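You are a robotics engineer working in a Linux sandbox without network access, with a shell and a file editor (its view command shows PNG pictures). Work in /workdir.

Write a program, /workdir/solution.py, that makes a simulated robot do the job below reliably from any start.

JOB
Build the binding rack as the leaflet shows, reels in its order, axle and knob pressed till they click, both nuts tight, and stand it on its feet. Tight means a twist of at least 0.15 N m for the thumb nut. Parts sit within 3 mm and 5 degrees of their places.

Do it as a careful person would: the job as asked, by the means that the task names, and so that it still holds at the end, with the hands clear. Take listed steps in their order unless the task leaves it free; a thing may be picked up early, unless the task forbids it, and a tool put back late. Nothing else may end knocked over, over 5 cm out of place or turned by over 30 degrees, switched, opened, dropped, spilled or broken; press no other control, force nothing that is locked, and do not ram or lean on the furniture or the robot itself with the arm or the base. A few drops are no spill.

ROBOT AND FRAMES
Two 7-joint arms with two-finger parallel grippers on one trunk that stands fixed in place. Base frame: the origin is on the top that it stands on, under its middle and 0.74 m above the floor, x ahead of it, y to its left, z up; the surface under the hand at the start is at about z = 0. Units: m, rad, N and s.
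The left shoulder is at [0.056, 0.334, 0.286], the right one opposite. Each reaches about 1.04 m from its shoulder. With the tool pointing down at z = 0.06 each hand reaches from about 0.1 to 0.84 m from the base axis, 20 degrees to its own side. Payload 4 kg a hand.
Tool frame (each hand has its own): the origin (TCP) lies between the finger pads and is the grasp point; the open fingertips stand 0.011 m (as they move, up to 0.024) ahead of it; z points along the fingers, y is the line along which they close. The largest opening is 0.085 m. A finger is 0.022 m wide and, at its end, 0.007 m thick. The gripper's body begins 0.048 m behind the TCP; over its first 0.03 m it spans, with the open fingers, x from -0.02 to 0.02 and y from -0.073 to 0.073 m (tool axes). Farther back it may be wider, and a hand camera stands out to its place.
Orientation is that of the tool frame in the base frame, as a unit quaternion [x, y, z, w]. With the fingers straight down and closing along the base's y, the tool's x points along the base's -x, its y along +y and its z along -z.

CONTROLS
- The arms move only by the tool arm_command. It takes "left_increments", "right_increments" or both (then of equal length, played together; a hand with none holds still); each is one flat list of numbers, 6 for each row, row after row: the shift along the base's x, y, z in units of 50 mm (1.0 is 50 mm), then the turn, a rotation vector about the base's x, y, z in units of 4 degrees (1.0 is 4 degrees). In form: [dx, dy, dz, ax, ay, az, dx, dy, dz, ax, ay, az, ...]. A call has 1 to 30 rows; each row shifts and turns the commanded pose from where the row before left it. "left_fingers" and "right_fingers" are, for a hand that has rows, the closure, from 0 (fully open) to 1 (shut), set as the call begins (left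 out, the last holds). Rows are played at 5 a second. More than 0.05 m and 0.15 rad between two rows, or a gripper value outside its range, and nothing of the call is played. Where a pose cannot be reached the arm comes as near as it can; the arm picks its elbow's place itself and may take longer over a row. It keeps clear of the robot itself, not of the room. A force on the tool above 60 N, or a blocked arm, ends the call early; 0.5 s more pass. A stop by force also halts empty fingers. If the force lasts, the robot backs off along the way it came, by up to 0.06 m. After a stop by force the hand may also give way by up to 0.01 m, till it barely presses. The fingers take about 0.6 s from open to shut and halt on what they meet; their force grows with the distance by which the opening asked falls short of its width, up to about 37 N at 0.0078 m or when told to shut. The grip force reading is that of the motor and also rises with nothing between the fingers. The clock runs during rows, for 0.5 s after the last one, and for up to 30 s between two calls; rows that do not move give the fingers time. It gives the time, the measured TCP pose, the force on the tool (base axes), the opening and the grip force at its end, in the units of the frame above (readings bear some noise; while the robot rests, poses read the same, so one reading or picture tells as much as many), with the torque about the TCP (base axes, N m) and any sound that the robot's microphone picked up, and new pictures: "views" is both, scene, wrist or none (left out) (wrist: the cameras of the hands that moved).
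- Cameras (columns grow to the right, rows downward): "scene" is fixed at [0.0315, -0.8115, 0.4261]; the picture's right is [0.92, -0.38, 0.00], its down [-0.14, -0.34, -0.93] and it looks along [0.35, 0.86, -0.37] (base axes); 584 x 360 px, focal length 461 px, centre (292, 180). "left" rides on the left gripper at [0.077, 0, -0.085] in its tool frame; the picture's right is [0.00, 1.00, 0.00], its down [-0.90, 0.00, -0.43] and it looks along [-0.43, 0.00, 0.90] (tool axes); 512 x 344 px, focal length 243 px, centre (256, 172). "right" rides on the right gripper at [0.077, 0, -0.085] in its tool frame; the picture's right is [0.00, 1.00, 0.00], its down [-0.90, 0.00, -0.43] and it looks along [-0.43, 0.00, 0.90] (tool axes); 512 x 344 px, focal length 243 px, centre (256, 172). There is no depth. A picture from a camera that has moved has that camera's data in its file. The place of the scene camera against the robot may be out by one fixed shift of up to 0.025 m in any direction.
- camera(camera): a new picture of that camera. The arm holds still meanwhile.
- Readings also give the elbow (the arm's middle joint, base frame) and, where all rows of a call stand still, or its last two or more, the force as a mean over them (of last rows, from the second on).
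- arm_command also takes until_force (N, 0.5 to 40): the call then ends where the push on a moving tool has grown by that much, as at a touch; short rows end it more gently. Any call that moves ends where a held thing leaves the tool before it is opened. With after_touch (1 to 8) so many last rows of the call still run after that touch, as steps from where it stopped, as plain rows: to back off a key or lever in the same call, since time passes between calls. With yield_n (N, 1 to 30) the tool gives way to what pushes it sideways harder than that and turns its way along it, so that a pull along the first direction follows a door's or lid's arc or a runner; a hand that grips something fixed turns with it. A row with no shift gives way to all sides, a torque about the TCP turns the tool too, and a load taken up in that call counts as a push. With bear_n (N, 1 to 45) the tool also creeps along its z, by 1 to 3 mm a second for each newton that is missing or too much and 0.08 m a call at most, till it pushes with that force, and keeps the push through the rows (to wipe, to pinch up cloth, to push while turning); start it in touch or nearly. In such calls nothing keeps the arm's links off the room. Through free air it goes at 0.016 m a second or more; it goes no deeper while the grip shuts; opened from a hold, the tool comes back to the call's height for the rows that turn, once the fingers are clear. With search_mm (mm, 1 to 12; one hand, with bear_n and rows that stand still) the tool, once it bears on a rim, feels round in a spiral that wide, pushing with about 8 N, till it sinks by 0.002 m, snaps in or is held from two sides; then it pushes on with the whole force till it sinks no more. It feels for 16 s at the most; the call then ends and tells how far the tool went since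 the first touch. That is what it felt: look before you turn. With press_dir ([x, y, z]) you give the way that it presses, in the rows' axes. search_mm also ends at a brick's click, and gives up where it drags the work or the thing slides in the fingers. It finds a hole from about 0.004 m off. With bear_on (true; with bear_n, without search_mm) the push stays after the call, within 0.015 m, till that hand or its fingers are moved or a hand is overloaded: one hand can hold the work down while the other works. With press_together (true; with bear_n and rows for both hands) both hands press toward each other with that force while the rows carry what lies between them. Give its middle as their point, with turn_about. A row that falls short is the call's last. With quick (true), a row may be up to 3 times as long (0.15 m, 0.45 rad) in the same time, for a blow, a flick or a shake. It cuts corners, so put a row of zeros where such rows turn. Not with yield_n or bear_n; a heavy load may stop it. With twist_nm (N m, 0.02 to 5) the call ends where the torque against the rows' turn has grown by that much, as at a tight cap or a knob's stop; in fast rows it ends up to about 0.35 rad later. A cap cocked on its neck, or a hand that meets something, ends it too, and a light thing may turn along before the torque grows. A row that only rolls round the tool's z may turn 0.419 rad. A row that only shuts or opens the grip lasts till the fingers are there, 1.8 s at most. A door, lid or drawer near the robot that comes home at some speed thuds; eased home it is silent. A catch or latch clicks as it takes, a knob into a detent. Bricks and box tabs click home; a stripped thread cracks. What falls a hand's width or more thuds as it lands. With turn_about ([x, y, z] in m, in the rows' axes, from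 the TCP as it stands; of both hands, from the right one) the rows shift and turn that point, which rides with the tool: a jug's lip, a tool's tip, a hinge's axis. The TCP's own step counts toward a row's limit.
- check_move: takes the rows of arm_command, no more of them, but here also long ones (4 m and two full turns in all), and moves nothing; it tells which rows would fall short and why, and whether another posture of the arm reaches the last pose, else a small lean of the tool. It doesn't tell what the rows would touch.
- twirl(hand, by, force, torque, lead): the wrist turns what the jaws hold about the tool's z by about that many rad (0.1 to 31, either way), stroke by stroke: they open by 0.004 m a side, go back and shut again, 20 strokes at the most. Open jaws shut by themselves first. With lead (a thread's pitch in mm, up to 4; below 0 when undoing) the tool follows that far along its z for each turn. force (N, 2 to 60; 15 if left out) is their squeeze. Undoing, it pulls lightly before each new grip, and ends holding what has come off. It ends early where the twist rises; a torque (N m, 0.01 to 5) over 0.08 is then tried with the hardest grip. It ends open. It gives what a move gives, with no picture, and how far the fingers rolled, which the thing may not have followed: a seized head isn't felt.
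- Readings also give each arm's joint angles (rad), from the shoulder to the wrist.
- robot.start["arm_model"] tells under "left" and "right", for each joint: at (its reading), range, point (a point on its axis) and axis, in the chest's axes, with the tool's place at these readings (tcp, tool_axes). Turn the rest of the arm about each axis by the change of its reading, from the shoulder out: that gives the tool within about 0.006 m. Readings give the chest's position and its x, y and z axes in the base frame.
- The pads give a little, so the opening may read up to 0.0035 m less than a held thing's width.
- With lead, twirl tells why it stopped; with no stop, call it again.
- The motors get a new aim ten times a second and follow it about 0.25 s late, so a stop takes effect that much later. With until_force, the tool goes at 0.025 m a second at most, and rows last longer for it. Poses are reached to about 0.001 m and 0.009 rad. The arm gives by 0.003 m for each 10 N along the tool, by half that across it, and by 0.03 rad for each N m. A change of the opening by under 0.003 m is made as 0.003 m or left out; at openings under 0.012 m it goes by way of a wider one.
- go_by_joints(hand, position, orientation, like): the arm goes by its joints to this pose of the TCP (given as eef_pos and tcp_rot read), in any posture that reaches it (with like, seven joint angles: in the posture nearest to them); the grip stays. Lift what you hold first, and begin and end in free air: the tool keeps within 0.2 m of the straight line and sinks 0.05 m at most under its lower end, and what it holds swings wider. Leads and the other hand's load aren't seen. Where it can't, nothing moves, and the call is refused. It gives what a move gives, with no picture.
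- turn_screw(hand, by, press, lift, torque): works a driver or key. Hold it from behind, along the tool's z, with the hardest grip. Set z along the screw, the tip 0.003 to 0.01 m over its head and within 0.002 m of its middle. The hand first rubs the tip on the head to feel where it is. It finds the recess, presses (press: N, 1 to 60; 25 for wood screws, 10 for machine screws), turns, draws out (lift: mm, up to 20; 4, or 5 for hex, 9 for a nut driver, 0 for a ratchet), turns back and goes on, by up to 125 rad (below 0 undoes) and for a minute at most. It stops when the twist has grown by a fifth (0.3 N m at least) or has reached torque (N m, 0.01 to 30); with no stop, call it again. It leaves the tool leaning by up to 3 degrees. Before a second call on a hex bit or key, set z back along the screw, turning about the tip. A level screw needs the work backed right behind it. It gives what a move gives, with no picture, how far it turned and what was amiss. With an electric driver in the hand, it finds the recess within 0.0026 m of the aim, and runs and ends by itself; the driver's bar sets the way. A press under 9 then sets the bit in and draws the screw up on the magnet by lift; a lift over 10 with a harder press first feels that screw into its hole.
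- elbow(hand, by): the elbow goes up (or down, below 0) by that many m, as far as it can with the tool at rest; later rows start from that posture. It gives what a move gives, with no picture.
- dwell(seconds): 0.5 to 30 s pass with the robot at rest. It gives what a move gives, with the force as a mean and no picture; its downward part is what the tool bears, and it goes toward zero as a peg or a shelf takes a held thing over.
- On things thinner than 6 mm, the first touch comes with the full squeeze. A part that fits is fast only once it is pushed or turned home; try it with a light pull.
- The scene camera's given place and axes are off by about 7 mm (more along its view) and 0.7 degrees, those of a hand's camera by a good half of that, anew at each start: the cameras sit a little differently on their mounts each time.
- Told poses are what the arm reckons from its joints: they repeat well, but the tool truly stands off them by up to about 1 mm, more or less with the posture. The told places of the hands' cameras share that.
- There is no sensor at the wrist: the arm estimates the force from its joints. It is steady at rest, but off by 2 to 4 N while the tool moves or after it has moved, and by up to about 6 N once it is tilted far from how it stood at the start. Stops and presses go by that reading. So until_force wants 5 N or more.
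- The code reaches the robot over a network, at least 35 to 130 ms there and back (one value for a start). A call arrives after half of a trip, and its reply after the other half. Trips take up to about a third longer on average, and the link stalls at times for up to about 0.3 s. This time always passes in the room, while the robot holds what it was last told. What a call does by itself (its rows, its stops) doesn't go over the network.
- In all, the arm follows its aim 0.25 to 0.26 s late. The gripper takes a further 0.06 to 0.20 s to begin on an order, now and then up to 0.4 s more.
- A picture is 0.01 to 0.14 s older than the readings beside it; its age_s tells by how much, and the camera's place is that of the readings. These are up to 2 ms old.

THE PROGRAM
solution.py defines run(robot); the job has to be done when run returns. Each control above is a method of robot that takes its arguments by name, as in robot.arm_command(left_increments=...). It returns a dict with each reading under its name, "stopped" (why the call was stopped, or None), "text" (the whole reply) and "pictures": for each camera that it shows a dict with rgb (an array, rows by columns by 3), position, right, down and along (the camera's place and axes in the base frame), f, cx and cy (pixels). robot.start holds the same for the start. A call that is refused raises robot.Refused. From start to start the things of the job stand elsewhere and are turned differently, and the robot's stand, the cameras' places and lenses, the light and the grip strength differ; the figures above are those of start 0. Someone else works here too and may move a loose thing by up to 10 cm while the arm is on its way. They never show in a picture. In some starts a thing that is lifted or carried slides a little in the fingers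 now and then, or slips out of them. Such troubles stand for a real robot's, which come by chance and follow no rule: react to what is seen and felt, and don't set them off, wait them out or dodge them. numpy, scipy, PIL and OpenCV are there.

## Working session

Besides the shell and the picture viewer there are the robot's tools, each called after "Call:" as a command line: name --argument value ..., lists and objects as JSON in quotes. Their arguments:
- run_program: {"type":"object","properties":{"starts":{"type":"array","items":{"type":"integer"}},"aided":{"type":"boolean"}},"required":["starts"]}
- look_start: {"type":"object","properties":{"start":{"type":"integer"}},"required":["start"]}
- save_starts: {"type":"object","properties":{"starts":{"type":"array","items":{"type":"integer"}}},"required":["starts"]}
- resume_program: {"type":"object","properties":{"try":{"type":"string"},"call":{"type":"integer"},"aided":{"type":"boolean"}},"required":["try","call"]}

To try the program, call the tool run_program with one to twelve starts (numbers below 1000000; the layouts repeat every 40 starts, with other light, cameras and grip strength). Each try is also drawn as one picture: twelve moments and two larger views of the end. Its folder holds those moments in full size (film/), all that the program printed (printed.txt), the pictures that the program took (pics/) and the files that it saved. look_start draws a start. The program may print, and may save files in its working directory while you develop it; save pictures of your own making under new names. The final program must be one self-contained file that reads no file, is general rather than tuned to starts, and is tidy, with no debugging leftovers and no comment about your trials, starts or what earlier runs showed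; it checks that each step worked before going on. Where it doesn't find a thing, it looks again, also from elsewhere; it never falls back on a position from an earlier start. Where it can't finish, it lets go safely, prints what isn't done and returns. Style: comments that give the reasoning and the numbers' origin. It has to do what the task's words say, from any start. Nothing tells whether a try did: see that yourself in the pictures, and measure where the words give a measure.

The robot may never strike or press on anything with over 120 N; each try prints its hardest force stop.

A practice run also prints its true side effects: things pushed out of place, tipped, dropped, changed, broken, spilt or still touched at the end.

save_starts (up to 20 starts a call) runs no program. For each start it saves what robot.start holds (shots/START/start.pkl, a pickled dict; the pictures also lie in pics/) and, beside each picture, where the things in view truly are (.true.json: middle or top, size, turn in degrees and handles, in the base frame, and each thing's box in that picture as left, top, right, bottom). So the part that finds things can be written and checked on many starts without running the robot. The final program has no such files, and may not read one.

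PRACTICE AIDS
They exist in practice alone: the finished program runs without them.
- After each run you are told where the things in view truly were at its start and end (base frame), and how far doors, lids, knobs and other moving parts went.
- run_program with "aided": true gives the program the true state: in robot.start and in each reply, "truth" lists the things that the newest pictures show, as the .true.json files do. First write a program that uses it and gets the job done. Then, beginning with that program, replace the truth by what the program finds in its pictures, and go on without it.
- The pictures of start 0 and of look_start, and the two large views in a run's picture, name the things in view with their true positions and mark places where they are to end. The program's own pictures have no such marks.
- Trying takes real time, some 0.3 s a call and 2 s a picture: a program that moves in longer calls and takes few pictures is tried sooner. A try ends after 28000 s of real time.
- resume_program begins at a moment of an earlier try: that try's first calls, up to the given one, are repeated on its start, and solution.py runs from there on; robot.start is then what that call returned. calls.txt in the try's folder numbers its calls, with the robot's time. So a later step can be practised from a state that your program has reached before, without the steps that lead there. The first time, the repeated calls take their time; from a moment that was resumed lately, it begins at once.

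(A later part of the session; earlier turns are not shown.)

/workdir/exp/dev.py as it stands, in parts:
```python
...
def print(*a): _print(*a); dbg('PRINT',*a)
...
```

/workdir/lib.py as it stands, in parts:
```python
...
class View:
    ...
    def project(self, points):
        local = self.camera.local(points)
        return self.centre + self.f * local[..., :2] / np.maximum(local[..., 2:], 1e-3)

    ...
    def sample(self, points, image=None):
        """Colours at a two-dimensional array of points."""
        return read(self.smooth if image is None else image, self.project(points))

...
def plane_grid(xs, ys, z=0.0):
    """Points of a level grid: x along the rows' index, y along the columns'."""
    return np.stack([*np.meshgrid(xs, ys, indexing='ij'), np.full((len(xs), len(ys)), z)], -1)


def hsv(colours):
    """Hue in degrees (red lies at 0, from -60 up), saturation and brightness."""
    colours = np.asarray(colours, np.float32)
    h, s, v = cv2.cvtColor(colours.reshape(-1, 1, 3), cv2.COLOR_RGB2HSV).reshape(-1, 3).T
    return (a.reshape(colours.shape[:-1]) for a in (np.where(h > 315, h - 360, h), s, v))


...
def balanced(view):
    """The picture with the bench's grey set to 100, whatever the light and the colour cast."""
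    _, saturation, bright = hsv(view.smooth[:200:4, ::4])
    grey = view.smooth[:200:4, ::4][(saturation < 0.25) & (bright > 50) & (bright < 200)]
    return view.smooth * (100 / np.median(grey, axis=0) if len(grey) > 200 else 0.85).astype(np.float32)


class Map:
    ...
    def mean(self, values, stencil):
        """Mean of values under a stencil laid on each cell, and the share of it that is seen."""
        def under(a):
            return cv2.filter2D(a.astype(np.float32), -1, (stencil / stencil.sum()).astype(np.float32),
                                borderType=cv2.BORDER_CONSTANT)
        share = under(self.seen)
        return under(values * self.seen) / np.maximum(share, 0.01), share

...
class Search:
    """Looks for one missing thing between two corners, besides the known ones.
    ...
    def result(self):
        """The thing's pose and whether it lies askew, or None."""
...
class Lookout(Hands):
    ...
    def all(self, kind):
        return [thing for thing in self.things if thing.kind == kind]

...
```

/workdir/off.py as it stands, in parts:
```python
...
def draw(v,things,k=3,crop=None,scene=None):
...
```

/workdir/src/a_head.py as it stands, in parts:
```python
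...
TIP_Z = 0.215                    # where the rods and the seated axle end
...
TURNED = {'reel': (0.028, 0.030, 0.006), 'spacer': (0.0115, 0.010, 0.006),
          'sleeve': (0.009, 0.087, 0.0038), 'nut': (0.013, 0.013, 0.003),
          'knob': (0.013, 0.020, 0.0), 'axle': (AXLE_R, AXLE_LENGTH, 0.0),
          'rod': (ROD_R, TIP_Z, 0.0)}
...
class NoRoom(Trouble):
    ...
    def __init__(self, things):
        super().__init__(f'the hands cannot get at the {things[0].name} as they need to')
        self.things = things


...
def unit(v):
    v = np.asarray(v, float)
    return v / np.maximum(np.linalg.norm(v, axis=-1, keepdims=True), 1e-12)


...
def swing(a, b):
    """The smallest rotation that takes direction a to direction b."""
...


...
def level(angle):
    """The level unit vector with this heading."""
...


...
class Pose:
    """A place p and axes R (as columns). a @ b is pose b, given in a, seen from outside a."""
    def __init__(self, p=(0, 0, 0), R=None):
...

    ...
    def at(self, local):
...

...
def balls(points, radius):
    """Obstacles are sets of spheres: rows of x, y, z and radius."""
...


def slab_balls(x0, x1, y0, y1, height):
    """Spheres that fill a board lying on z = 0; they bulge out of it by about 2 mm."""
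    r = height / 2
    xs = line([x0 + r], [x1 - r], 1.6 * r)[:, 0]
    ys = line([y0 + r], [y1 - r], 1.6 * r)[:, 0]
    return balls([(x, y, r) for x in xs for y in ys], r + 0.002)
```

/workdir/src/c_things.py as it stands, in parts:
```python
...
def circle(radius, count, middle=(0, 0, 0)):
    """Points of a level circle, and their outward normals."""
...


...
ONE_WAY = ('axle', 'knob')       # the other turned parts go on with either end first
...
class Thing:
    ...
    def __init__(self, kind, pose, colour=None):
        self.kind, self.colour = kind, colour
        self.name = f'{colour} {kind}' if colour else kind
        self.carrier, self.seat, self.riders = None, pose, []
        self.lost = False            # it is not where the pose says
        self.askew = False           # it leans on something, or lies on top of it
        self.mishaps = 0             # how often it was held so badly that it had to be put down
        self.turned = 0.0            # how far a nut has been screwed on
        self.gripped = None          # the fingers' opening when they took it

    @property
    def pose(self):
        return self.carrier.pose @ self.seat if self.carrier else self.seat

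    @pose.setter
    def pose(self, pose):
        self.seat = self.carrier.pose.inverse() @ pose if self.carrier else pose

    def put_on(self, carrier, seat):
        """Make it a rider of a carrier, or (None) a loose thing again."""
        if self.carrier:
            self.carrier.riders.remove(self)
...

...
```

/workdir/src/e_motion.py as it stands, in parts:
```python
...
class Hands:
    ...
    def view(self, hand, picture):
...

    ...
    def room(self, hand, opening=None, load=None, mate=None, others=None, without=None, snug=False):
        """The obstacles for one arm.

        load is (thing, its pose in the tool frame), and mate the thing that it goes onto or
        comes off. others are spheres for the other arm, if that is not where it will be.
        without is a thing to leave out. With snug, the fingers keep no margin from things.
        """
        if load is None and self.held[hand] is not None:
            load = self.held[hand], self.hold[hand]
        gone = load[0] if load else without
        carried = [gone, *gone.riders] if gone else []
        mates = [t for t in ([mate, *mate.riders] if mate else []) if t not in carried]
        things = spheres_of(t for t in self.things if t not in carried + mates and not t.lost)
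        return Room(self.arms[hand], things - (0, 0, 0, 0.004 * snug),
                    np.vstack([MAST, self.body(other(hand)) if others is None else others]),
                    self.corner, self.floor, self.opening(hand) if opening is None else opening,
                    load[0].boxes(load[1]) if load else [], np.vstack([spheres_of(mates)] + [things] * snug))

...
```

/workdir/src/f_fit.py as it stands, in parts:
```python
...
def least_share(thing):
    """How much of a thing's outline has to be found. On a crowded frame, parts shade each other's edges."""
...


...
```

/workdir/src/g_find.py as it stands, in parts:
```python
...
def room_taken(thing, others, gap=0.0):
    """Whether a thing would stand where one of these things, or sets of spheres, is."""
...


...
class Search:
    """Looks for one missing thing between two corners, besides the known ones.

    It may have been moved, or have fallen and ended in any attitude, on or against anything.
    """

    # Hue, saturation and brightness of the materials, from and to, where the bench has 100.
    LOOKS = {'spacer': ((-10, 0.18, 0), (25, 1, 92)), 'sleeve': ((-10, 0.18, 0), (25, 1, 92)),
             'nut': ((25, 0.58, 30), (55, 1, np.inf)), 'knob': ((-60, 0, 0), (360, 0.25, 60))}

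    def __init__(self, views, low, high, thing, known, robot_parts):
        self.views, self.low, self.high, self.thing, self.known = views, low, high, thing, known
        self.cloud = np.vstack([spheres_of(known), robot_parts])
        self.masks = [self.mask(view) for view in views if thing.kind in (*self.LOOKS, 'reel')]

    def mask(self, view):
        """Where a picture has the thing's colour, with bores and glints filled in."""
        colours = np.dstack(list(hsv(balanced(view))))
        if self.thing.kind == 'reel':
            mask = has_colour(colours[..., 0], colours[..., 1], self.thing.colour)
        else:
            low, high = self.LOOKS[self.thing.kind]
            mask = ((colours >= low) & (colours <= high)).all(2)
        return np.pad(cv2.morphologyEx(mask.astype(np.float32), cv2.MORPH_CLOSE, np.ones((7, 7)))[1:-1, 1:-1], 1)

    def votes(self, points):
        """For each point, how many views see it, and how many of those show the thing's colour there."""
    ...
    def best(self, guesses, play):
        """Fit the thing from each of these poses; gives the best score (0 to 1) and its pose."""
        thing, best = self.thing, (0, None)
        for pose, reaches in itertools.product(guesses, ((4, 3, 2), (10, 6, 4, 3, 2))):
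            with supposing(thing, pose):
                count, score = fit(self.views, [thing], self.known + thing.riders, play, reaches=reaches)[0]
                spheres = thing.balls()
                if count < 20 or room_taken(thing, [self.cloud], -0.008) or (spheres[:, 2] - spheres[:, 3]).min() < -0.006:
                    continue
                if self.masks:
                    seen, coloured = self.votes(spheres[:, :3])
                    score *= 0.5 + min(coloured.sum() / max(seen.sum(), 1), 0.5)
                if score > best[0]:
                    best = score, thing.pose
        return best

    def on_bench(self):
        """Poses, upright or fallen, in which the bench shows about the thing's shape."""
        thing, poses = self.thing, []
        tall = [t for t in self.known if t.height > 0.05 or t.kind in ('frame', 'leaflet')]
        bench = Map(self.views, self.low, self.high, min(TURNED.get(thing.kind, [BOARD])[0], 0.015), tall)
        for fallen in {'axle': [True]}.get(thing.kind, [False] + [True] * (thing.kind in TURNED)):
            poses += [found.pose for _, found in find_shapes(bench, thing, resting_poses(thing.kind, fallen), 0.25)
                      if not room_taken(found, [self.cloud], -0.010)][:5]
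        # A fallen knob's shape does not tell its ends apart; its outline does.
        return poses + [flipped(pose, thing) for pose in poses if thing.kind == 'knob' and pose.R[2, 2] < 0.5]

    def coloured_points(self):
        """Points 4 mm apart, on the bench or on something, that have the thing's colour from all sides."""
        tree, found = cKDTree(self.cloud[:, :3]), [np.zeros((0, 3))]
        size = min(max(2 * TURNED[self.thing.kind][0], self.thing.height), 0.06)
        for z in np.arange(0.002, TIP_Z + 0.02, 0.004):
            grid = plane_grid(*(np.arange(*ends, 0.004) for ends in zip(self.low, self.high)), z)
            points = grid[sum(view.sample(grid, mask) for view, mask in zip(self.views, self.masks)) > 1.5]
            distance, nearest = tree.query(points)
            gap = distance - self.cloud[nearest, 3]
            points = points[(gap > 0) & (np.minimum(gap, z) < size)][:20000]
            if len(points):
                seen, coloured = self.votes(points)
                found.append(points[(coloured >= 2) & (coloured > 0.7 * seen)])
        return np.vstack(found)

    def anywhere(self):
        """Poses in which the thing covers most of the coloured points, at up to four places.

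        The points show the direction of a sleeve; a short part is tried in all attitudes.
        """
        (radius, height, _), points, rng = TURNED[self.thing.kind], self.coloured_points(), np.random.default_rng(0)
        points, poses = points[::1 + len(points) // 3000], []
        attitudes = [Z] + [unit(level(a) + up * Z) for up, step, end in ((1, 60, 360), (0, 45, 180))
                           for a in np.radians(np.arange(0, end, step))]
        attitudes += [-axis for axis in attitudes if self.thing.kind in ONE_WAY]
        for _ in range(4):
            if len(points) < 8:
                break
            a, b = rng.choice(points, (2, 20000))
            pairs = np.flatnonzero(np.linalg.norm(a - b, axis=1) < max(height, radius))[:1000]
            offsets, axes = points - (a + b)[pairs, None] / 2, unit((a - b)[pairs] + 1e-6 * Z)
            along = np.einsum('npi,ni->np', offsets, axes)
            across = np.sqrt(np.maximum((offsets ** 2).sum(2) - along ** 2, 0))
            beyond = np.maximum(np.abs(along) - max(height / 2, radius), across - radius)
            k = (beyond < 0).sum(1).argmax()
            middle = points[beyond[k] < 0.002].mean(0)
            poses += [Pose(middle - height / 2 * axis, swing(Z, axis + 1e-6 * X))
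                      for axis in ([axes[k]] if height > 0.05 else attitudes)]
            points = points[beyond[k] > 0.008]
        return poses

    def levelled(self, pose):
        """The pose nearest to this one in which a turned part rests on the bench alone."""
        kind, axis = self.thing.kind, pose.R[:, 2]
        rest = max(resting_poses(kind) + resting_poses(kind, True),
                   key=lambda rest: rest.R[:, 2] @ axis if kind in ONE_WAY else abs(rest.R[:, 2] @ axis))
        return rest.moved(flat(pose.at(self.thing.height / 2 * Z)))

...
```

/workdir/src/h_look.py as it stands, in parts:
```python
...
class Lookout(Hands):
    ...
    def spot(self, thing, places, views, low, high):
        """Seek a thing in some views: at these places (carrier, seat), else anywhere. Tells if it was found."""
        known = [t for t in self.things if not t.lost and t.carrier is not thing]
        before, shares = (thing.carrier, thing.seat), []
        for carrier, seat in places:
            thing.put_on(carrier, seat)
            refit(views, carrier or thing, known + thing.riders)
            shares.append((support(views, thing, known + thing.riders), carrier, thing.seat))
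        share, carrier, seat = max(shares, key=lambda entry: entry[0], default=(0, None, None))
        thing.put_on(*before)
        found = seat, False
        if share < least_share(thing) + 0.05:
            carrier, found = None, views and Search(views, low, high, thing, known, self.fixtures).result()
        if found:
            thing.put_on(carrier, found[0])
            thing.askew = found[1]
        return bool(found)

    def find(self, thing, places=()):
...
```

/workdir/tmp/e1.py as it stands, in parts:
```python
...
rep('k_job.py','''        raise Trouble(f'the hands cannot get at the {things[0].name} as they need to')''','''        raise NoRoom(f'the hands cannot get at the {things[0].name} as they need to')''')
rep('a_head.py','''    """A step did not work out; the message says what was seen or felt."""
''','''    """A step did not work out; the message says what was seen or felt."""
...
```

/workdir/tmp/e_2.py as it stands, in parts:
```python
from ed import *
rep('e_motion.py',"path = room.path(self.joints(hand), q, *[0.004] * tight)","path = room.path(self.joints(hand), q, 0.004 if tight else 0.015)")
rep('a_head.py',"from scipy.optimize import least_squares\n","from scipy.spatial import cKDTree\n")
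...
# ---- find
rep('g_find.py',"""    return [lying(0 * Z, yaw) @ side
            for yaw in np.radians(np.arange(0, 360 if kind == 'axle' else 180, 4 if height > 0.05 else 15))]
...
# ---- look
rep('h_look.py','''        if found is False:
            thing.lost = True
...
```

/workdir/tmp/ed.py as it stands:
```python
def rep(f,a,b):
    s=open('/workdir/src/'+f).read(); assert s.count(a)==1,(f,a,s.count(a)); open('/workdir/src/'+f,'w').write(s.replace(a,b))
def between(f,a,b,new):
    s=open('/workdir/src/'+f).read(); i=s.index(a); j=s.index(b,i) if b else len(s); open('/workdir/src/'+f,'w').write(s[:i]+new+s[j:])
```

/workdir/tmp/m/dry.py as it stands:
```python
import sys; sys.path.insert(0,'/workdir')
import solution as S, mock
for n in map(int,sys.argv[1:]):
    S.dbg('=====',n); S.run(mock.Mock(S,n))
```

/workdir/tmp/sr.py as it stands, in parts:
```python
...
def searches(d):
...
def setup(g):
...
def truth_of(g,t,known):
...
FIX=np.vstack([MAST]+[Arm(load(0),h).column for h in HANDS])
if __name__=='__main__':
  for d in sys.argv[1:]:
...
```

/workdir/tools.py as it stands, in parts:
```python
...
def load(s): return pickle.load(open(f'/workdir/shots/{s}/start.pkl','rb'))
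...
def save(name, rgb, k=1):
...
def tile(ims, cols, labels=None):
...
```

```bash
cd /workdir && cat > tmp/sv.py <<'EOF'
from sr import *
# sv.py RUN n [x y z]: crops of one search's views about a point, with the found outline and the colour mask
def crops(d,n,pt=None,k=4,R=40):
    g=next(g for g in searches('runs/'+d) if g[0].rec['n']==n); t,known,low,high=setup(g); tr=truth_of(g,t,known)
    S=Search(g,low,high,t,known,FIX); r=S.result()
    if r: t.pose=r[0]
    pt=np.array(pt if pt else tr['centre'] if tr else t.middle); ims=[]; ms=[]
    for i,v in enumerate(g[:3]):
        u=v.project(pt).round().astype(int); im=draw(v,[t] if r else [],k,scene=known+[t])
        def cut(im): return np.pad(im,((R*k,R*k),(R*k,R*k),(0,0)))[max(0,u[1]*k):(u[1]+2*R)*k,max(0,u[0]*k):(u[0]+2*R)*k]
        ims.append(cut(im))
        ms.append(cut(cv2.resize(np.dstack([S.masks[i]*255]*3).astype(np.uint8),None,fx=k,fy=k)) if S.masks else ims[-1]*0)
    return [i if i.size else np.zeros((8,8,3),np.uint8) for i in ims+[None]*0]+[np.zeros((8,8,3),np.uint8)]*(3-len(ims))+[i if i.size else np.zeros((8,8,3),np.uint8) for i in ms]+[np.zeros((8,8,3),np.uint8)]*(3-len(ims))
if __name__=='__main__':
    ims=[]
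    for a in sys.argv[1:]:
        d,n,*pt=a.split(','); ims+=crops(d,int(n),[float(x) for x in pt])
    save('a',tile(ims,6))
EOF
PYTHONPATH=tmp ./py tmp/sv.py 026_start0,363 025_start3,69 026_start8,220; grep -n -A12 "== find nut" runs/026_start0/dev.txt | grep -v "go_by\|arm_c" | cut -c1-200 | head -30
```

```text
280:== find nut [0.336  0.0156 0.202 ] 4
285-    OFF v259 rack frame [0.303, 0.044, 0.107] tilt 0 nearest frame [-9. 23.  0.]  
286-    OFF v259 rail sleeve [0.328, 0.106, 0.145] tilt 0 nearest sleeve [ 6. 14. -1.]  
287-    OFF v259 rail sleeve [0.358, 0.005, 0.145] tilt 0 nearest sleeve [-22.  11.  -1.]  
288-    OFF v259 rail sleeve [0.328, 0.106, 0.058] tilt 0 nearest sleeve [ 6. 14. -1.]  
289-    OFF v259 rail sleeve [0.356, 0.005, 0.058] tilt 0 nearest sleeve [-20.  11.  -1.]  
290-    OFF v259 end cheek [0.303, 0.045, 0.191] tilt 7 nearest cheek [-9. 22.  4.]  
292-    OFF v262 rack frame [0.303, 0.044, 0.107] tilt 0 nearest frame [-9. 23.  0.]  
--
438:== find nut [0.3572 0.0049 0.202 ] 4
441-    OFF v363 rack frame [0.301, 0.023, 0.107] tilt 0 nearest frame [ 3. 21.  0.]  
442-    OFF v363 rail sleeve [0.346, 0.072, 0.145] tilt 0 nearest sleeve [-16.  33.  -1.]  
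443-    OFF v363 rail sleeve [0.337, -0.032, 0.145] tilt 0 nearest sleeve [20. 37. -1.]  
444-    OFF v363 rail sleeve [0.346, 0.072, 0.058] tilt 0 nearest sleeve [-16.  33.  -1.]  
445-    OFF v363 rail sleeve [0.336, -0.032, 0.058] tilt 0 nearest sleeve [21. 37. -1.]  
446-    OFF v363 end cheek [0.301, 0.022, 0.191] tilt 7 nearest cheek [ 3. 22.  4.]  
448-    OFF v366 rack frame [0.301, 0.023, 0.107] tilt 0 nearest frame [ 3. 21.  0.]  
449-    OFF v366 rail sleeve [0.346, 0.072, 0.145] tilt 0 nearest sleeve [-16.  33.  -1.]  
450-    OFF v366 rail sleeve [0.337, -0.032, 0.145] tilt 0 nearest sleeve [20. 37. -1.]  Traceback (most recent call last):
  File "/workdir/tmp/sv.py", line 1, in <module>
    from sr import *
  File "/workdir/tmp/sr.py", line 2, in <module>
    from off import *
  File "/workdir/off.py", line 2, in <module>
    from tools import *
  File "/workdir/tools.py", line 1, in <module>
    import pickle, json, numpy as np, cv2, glob, os
ModuleNotFoundError: No module named 'cv2'
```

View /workdir/tmp/a.png

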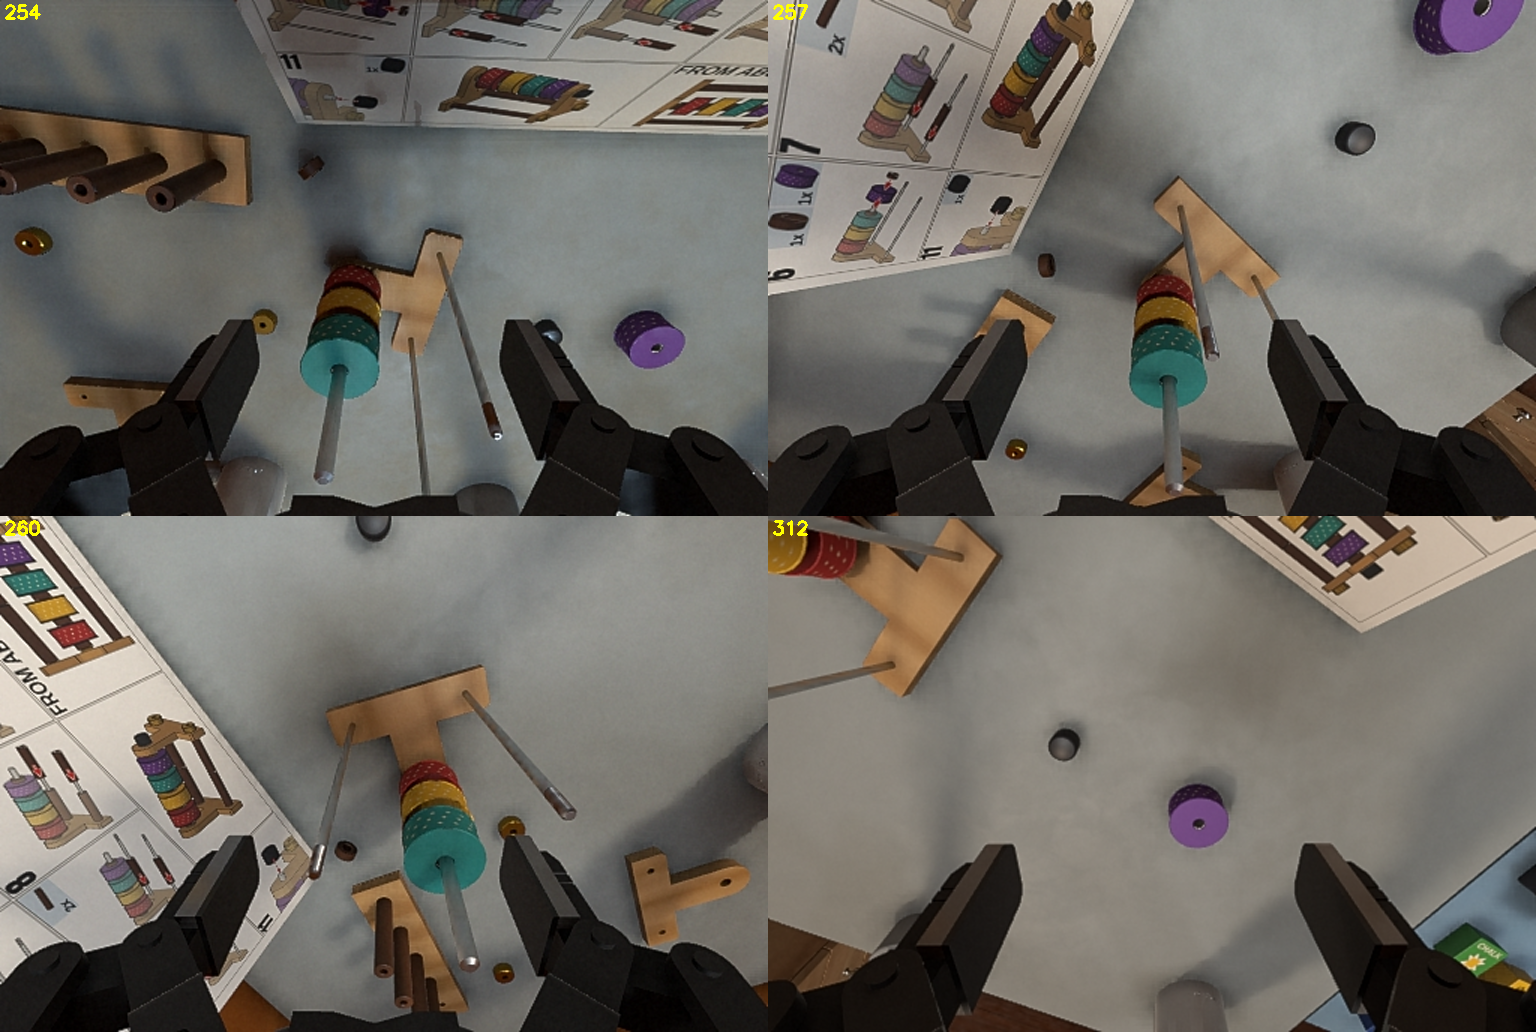

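```bash
cd /workdir && ./py tmp/sv.py 026_start0,363 025_start3,69 026_start8,220
```

```text
(no output)
```

View /workdir/tmp/a.png

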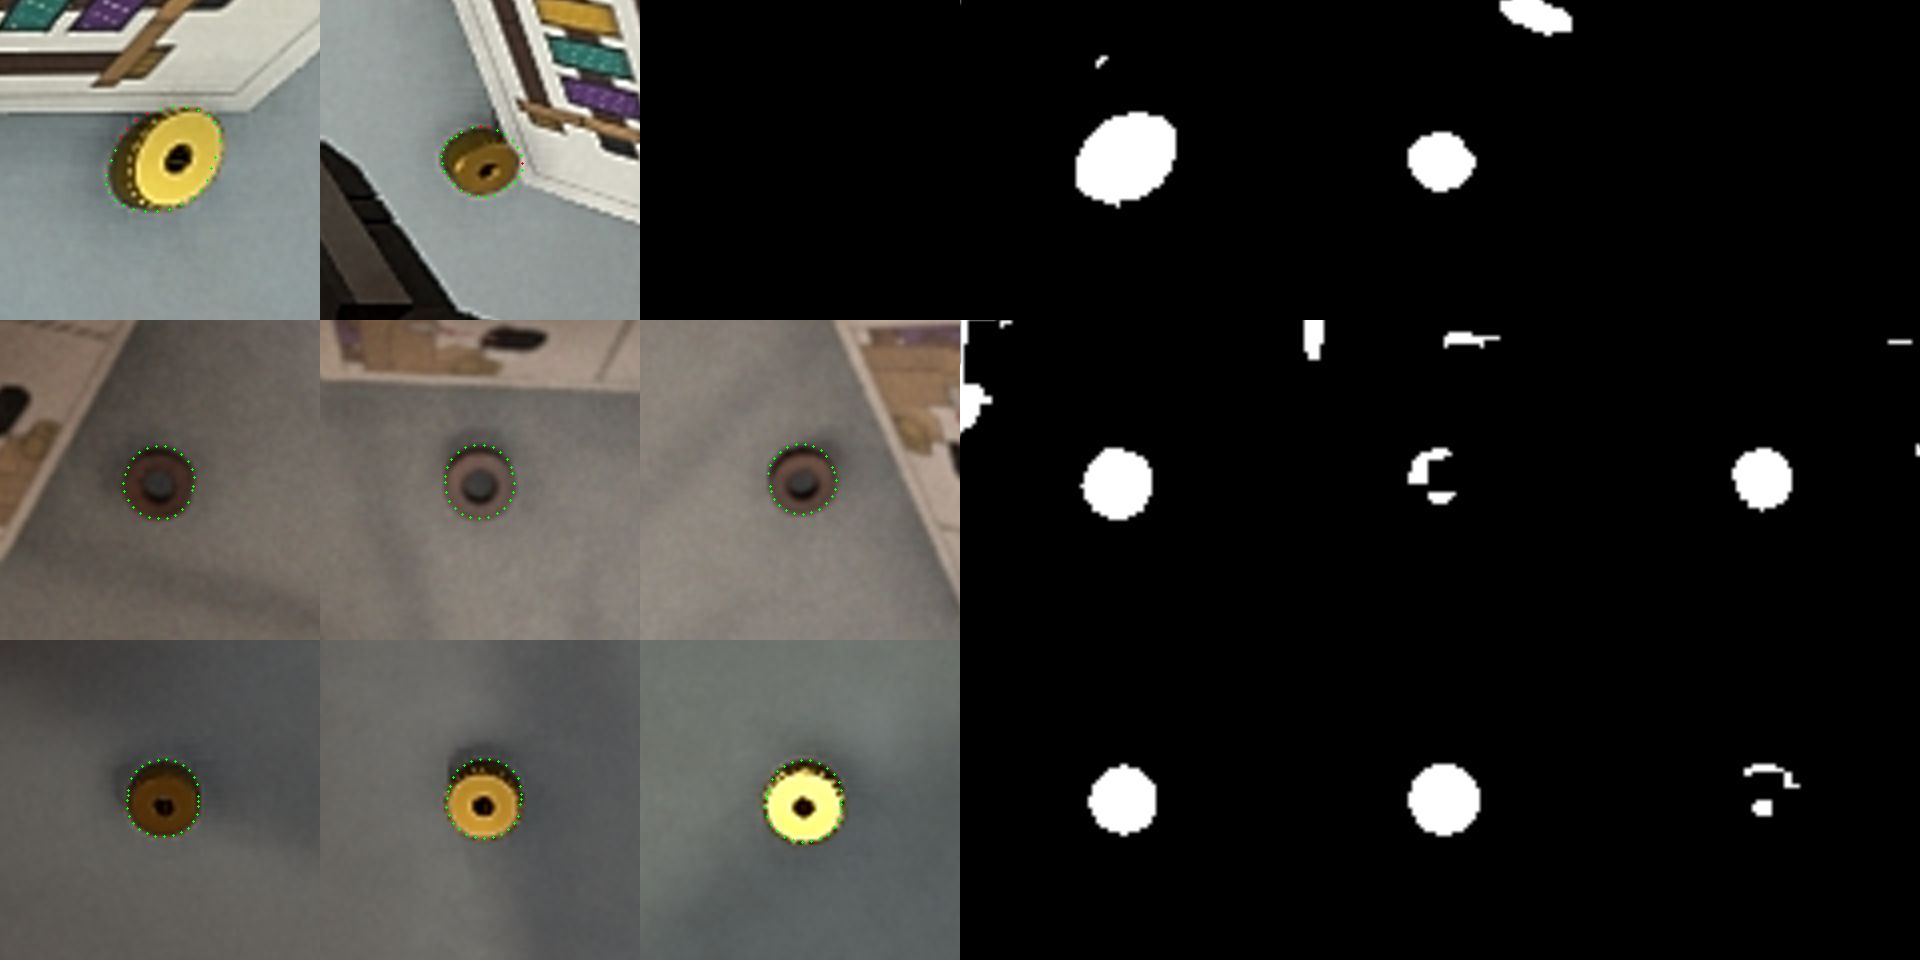

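```bash
cd /workdir && cat > tmp/q1.py <<'EOF'
from sr import *
for d,n,i in (('025_start3',69,1),('026_start8',220,2)):
    g=next(g for g in searches('runs/'+d) if g[0].rec['n']==n); t,known,low,high=setup(g); tr=truth_of(g,t,known)
    P=circle(0.008,8,np.array(tr['centre'])+t.height/2*Z)[0]
    print([a.round(2) for a in hsv(g[i].sample(P[None],balanced(g[i]))[0])])
C=pickle.load(open('tmp/col.pkl','rb'))
L={'brown':[((-10,0.18,0),(25,1,92))],'brown2':[((-20,0.12,0),(24,1,105))],'brown3':[((-20,0.10,0),(20,1,110)),((-10,0.18,0),(25,1,92))],
'nut':[((25,0.58,30),(65,1,999))],'nut2':[((25,0.58,20),(65,1,999)),((37,0.35,20),(65,1,999))],'knob':[((-60,0,0),(360,0.3,62))]}
for k,a in C.items():
    H=np.stack(list(hsv(a)),-1)
    print('%-12s'%k,' '.join('%s %.3f'%(n,np.any([((H>=lo)&(H<=hi)).all(-1) for lo,hi in R],0).mean()) for n,R in L.items()))
EOF
./py tmp/q1.py
```

```text
[array([ 7.94, 11.45,  8.15,  9.48, 13.32, 11.82,  8.47, 11.94], dtype=float32), array([0.16, 0.19, 0.15, 0.14, 0.14, 0.14, 0.13, 0.15], dtype=float32), array([88.88, 85.71, 81.77, 84.01, 87.69, 86.88, 86.19, 92.11], dtype=float32)]
[array([54.75, 55.04, 55.17, 55.15, 55.52, 56.04, 55.61, 55.23], dtype=float32), array([0.41, 0.4 , 0.41, 0.42, 0.45, 0.49, 0.48, 0.45], dtype=float32), array([272.3 , 272.96, 272.81, 272.99, 272.72, 272.86, 272.83, 272.64], dtype=float32)]
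wood         brown 0.018 brown2 0.015 brown3 0.018 nut 0.059 nut2 0.061 knob 0.001
axle         brown 0.148 brown2 0.232 brown3 0.278 nut 0.006 nut2 0.009 knob 0.038
sleeve       brown 0.891 brown2 0.883 brown3 0.931 nut 0.039 nut2 0.045 knob 0.015
bench        brown 0.002 brown2 0.003 brown3 0.004 nut 0.000 nut2 0.000 knob 0.020
red reel     brown 0.500 brown2 0.606 brown3 0.645 nut 0.017 nut2 0.018 knob 0.007
spacer       brown 0.890 brown2 0.929 brown3 0.939 nut 0.000 nut2 0.000 knob 0.138
nut          brown 0.055 brown2 0.047 brown3 0.055 nut 0.818 nut2 0.890 knob 0.001
knob         brown 0.028 brown2 0.074 brown3 0.100 nut 0.000 nut2 0.000 knob 0.839
purple reel  brown 0.007 brown2 0.010 brown3 0.009 nut 0.000 nut2 0.000 knob 0.022
yellow reel  brown 0.004 brown2 0.004 brown3 0.004 nut 0.966 nut2 0.974 knob 0.005
teal reel    brown 0.000 brown2 0.000 brown3 0.000 nut 0.000 nut2 0.000 knob 0.022
```

```bash
cd /workdir/tmp && cat > e_3.py <<'EOF'
from ed import *
between('g_find.py',"    # Hue, saturation and brightness of the materials","    def __init__(self, views, low, high, thing",'''    # Ranges of hue, saturation and brightness (the bench has 100); the second is for glare.
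    BROWN = [((-10, 0.18, 0), (25, 1, 92)), ((-20, 0.1, 0), (20, 1, 110))]
    LOOKS = {'spacer': BROWN, 'sleeve': BROWN, 'knob': [((-60, 0, 0), (360, 0.3, 62))],
             'nut': [((25, 0.58, 20), (65, 1, np.inf)), ((37, 0.35, 20), (65, 1, np.inf))]}

''')
rep('g_find.py','''            low, high = self.LOOKS[self.thing.kind]
            mask = ((colours >= low) & (colours <= high)).all(2)
''','''            mask = np.any([((colours >= low) & (colours <= high)).all(2) for low, high in self.LOOKS[self.thing.kind]], 0)
''')
rep('g_find.py','''                spheres = thing.balls()
                if count < 20 or room_taken(thing, [self.cloud], -0.008) or (spheres[:, 2] - spheres[:, 3]).min() < -0.006:
''','''                spheres = thing.balls()
                if count < 20 or room_taken(thing, [cores(self.cloud)], -0.004) or (spheres[:, 2] < 0).any():
''')
rep('g_find.py',"if not room_taken(found, [self.cloud], -0.010)][:5]","if not room_taken(found, [cores(self.cloud)], -0.007)][:5]")
rep('a_head.py','''def slab_balls(''','''def cores(spheres):
    """Spheres bulge out of what they stand for; shrunk like this they lie just within it."""
    return spheres * (1, 1, 1, 0.55)


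def slab_balls(''')
rep('e_motion.py',"things - (0, 0, 0, 0.004 * snug),","cores(things) if snug else things,")
between('g_find.py',"    def coloured_points(self):","    def levelled(",'''    def coloured_points(self):
        """Points 4 mm apart, on the bench or on something, that have the thing's colour in most
        views that see them. A fourth column has a weight, which is 1 where all those views agree."""
        tree, found = cKDTree(self.cloud[:, :3]), [np.zeros((0, 4))]
        size = min(max(2 * TURNED[self.thing.kind][0], self.thing.height), 0.06)
        for z in np.arange(0.002, TIP_Z + 0.02, 0.004):
            grid = plane_grid(*(np.arange(*ends, 0.004) for ends in zip(self.low, self.high)), z)
            points = grid[sum(view.sample(grid, mask) for view, mask in zip(self.views, self.masks)) > 1.5]
            distance, nearest = tree.query(points)
            gap = distance - self.cloud[nearest, 3]
            points = points[(gap > 0) & (np.minimum(gap, z) < size)][:20000]
            if len(points):
                seen, coloured = self.votes(points)
                share = coloured / np.maximum(seen, 1)
                found.append(np.column_stack([points, share ** 3])[(coloured >= 2) & (share > 0.6)])
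        return np.vstack(found)

    def anywhere(self):
        """Poses in which the thing covers the most coloured points, at up to five places.

        Pairs of points suggest its middle and, for a sleeve, its axis. A short part is
        tried in all attitudes.
        """
        (radius, height, _), rng = TURNED[self.thing.kind], np.random.default_rng(0)
        attitudes = [Z] + [unit(level(a) + up * Z) for up, step, end in ((1, 60, 360), (0, 45, 180))
                           for a in np.radians(np.arange(0, end, step))]
        attitudes += [-axis for axis in attitudes if self.thing.kind in ONE_WAY]
        left, poses = self.coloured_points(), []
        left = left[::1 + len(left) // 4000]
        for _ in range(5):
            if len(left) < 8:
                break
            points, weights = left[:, :3], left[:, 3]
            a, b = rng.choice(points, (2, 50000), p=weights / weights.sum())
            pairs = np.flatnonzero(np.linalg.norm(a - b, axis=1) < max(height, radius))[:800]
            offsets, axes = points - (a + b)[pairs, None] / 2, unit((a - b)[pairs] + 1e-6 * Z)
            along = np.einsum('npi,ni->np', offsets, axes)
            across = np.sqrt(np.maximum((offsets ** 2).sum(2) - along ** 2, 0))
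            beyond = np.maximum(np.abs(along) - max(height / 2, radius), across - radius)
            k = ((beyond < 0) @ weights).argmax()
            middle = np.average(points, 0, weights * (beyond[k] < 0.002))
            poses += [Pose(middle - height / 2 * axis, swing(Z, axis + 1e-6 * X))
                      for axis in ([axes[k]] if height > 0.05 else attitudes)]
            left = left[beyond[k] > 0.008]
        return poses

''')
rep('h_look.py','''        found = seat, False
        if share < least_share(thing) + 0.05:
            carrier, found = None, views and Search(views, low, high, thing, known, self.fixtures).result()
        if found:
            thing.put_on(carrier, found[0])
            thing.askew = found[1]
        return bool(found)
''','''        askew = False
        if share < least_share(thing) + 0.05:
            found = views and Search(views, low, high, thing, known, self.fixtures).result()
            if not found:
                return False
            carrier, (seat, askew) = None, found
            # What seems to lie askew right at one of the seats does sit there.
            middle = thing.height / 2 * Z
            for apart, *place in sorted(((np.linalg.norm((c.pose @ s).at(middle) - seat.at(middle)), c, s)
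                                         for c, s in places if c), key=lambda entry: entry[0])[:1]:
                if apart < 0.006:
                    (carrier, seat), askew = place, False
        thing.put_on(carrier, seat)
        thing.askew = askew
        return True
''')
EOF
python e_3.py && cd .. && ./build.sh && ANY=1 ./py tmp/sr.py runs/025_start{1,10,11,12,3,4,8} runs/026_* 2>&1 | cut -c1-230
```

```text
025_start1 v267 purple reel true [0.126, -0.099, 0.015] tilt 0 -> [0. 0. 0.] tilt 0  cpu 0.2 | bench 0.97 any 0.98 [0. 0. 1.] tilt 1 cpu 1.0
025_start10 v101 spacer true [0.175, -0.21, 0.005] tilt 0 -> [ 1.  1. -0.] tilt 0  cpu 0.4 | bench 1.00 any 1.00 [ 1.  1. -0.] tilt 11 cpu 2.0
025_start11 v78 spacer true [0.359, -0.15, 0.005] tilt 0 -> [-0. -1. -0.] tilt 0  cpu 0.4 | bench 1.00 any 1.00 [-0. -1. -0.] tilt 24 cpu 1.7
025_start12 v77 spacer true [0.156, 0.072, 0.005] tilt 0 -> [-0.  1.  0.] tilt 0  cpu 0.4 | bench 1.00 any 1.00 [-0.  1.  0.] tilt 3 cpu 1.8
025_start3 v69 spacer true [0.501, 0.193, 0.005] tilt 0 -> [1. 1. 0.] tilt 0  cpu 0.4 | bench 1.00 any 1.00 [1. 1. 1.] tilt 3 cpu 2.0
025_start3 v128 red reel true [0.141, -0.055, 0.015] tilt 0 -> [ 0. -0.  0.] tilt 0  cpu 0.2 | bench 1.00 any 1.00 [ 0. -0.  1.] tilt 1 cpu 1.3
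025_start3 v301 spacer true [0.158, -0.254, 0.011] tilt 90 -> [-0.  0.  1.] tilt 90  cpu 0.4 | bench 1.00 any 1.00 [-0.  0.  1.] tilt 88 cpu 2.0
025_start3 v543 cheek true [0.236, 0.342, 0.007] tilt 0 -> [ 0.  0. -0.] tilt 0  cpu 0.8
025_start4 v254 spacer true [0.498, 0.211, 0.011] tilt 90 -> [1. 0. 0.] tilt 90  cpu 0.4 | bench 0.93 any 0.96 [1. 0. 1.] tilt 90 cpu 1.9
025_start4 v312 purple reel true [0.319, -0.173, 0.015] tilt 0 -> [ 0. -1.  0.] tilt 0  cpu 0.2 | bench 0.98 any 0.99 [ 0. -1.  1.] tilt 0 cpu 1.3
025_start8 v210 teal reel true [0.166, -0.249, 0.015] tilt 0 -> [ 1. -0.  0.] tilt 0  cpu 0.2 | bench 0.99 any 1.00 [1. 0. 1.] tilt 1 cpu 1.3
026_start0 v259 nut true None tilt None -> None  cpu 2.1 | bench 0.17 any 0.57 [0.3568 0.0052 0.2129] tilt 111 cpu 1.9
026_start0 v363 nut true None tilt None -> [0.3519 0.0723 0.1792] tilt 112 ASKEW cpu 2.1 | bench 0.25 any 0.64 [0.3519 0.0723 0.1792] tilt 112 cpu 1.8
026_start2 v469 nut true None tilt None -> [0.3223 0.0303 0.2105] tilt 2 ASKEW cpu 2.2 | bench 0.14 any 0.82 [0.3223 0.0303 0.2105] tilt 2 cpu 1.9
026_start6 v507 nut true None tilt None -> [0.3001 0.3165 0.2101] tilt 6 ASKEW cpu 2.3 | bench 0.44 any 0.86 [0.3001 0.3165 0.2101] tilt 6 cpu 1.9
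026_start7 v59 sleeve true [0.217, 0.105, 0.058] tilt 0 -> None  cpu 1.1 | bench 0.24 any 0.00 None cpu 0.9
026_start8 v89 sleeve true [0.332, 0.145, 0.058] tilt 0 -> None  cpu 1.2 | bench 0.18 any 0.00 None cpu 1.0
026_start8 v220 nut true [0.249, 0.511, 0.007] tilt 0 -> [ 1. -0. -0.] tilt 0  cpu 2.0 | bench 0.80 any 0.86 [ 1. -1.  1.] tilt 16 cpu 1.7
026_start8 v245 nut true None tilt None -> [0.2352 0.4951 0.0065] tilt 0  cpu 0.4 | bench 0.91 any 0.85 [0.2357 0.4947 0.0078] tilt 18 cpu 1.2
```

```bash
cd /workdir && wc -l src/*.py && cat tmp/dry.py && ls
```

```text
   179 src/a_head.py
   330 src/b_arm.py
   194 src/c_things.py
    97 src/d_view.py
   238 src/e_motion.py
   134 src/f_fit.py
   361 src/g_find.py
   164 src/h_look.py
   345 src/i_handle.py
   233 src/j_rack.py
   257 src/k_job.py
  2532 total
from off import *
import sys
class Dry(Job):
    log=[]
    def look(s,h): return None
    def measure(s,v,t): return True
    def measure_hold(s,v,h): pass
    def call(s,c,**k):
        s.reading=getattr(s.robot,c)(**k)
        for h,t in s.held.items():
            if t is not None: t.pose=s.pose(h)@s.hold[h]
        return None
    def close_on(s,h,t,g): s.set_opening(h,g.width); t.gripped=g.width
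    def move(s,h,goal,step=0.02,touch=None):
        if touch and s.held[h] is not None and s.held[h].kind=='frame': goal=goal.raised(0.004)
        super().move(h,goal,step); 
        q=s.joints(h)
        if not s.arms[h].within(q*0.98): s.log.append('LIMIT %s'%q.round(2))
        return False
    def lower(s,h,pl):
        s.bring(h,pl); s.move(h,s.tool_for(h,pl.pose).raised(pl.rise+0.018)); s.move(h,s.tool_for(h,pl.pose))
    def find(s,t,pl=()): t.pose=t.pose.raised(-0.004); t.lost=t.askew=False; s.log.append('found%s'%('-fallen'*int(t.fallen)))
    def rescue(s,t): s.log.append('RESCUE('); r=super().rescue(t); s.log.append('%s)'%r); return r
    def press(s,h): return True
    def press_home(s,p): pass
    def turn_tight(s,h,n,at,stroke,hold): s.log.append('turn %s %.1f'%(h[0],stroke))
    def take(s,t,w): s.log.append('%s:%s%.0f/%.1f'%(t.kind[:2],w.hand[0],np.degrees(w.tag.lean),w.cost)); super().take(t,w)
    def reach_round(s,w): s.log.append('RACK:%s%.0f/%.1f[%d]@%.2f,%.2f,%.0f'%(w.hand[0],np.degrees(w.tag.lean),w.cost,len(w.poses),*s.frame.pose.p[:2],np.degrees(s.frame.pose.yaw))); super().reach_round(w)
    def make_room(s,w,th):
        c=time.process_time(); s.log.append('ROOM(%s'%th[0].name)
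        try: super().make_room(w,th)
        finally: s.log.append('%.0fs)'%(time.process_time()-c))
    def persist(s,task):
        s.cleared.clear(); s.sort_out(); task()
if __name__=='__main__':
  for s in map(int,sys.argv[1:]):
    J=world(s,Dry); J.log=[]; c=time.process_time()
    try: J.build(); r='OK'
    except Trouble as e: r='FAIL %s'%e
    print(s,r,'cpu %.0f t %.0f'%(time.process_time()-c,J.reading['t']),' '.join(J.log),flush=True)
build.sh
exp
lib.py
mock.py
off.py
pics
py
resume.sh
runs
shots
solution.py
src
src_old1
src_old2
start0
summ.py
tmp
tools.py
```

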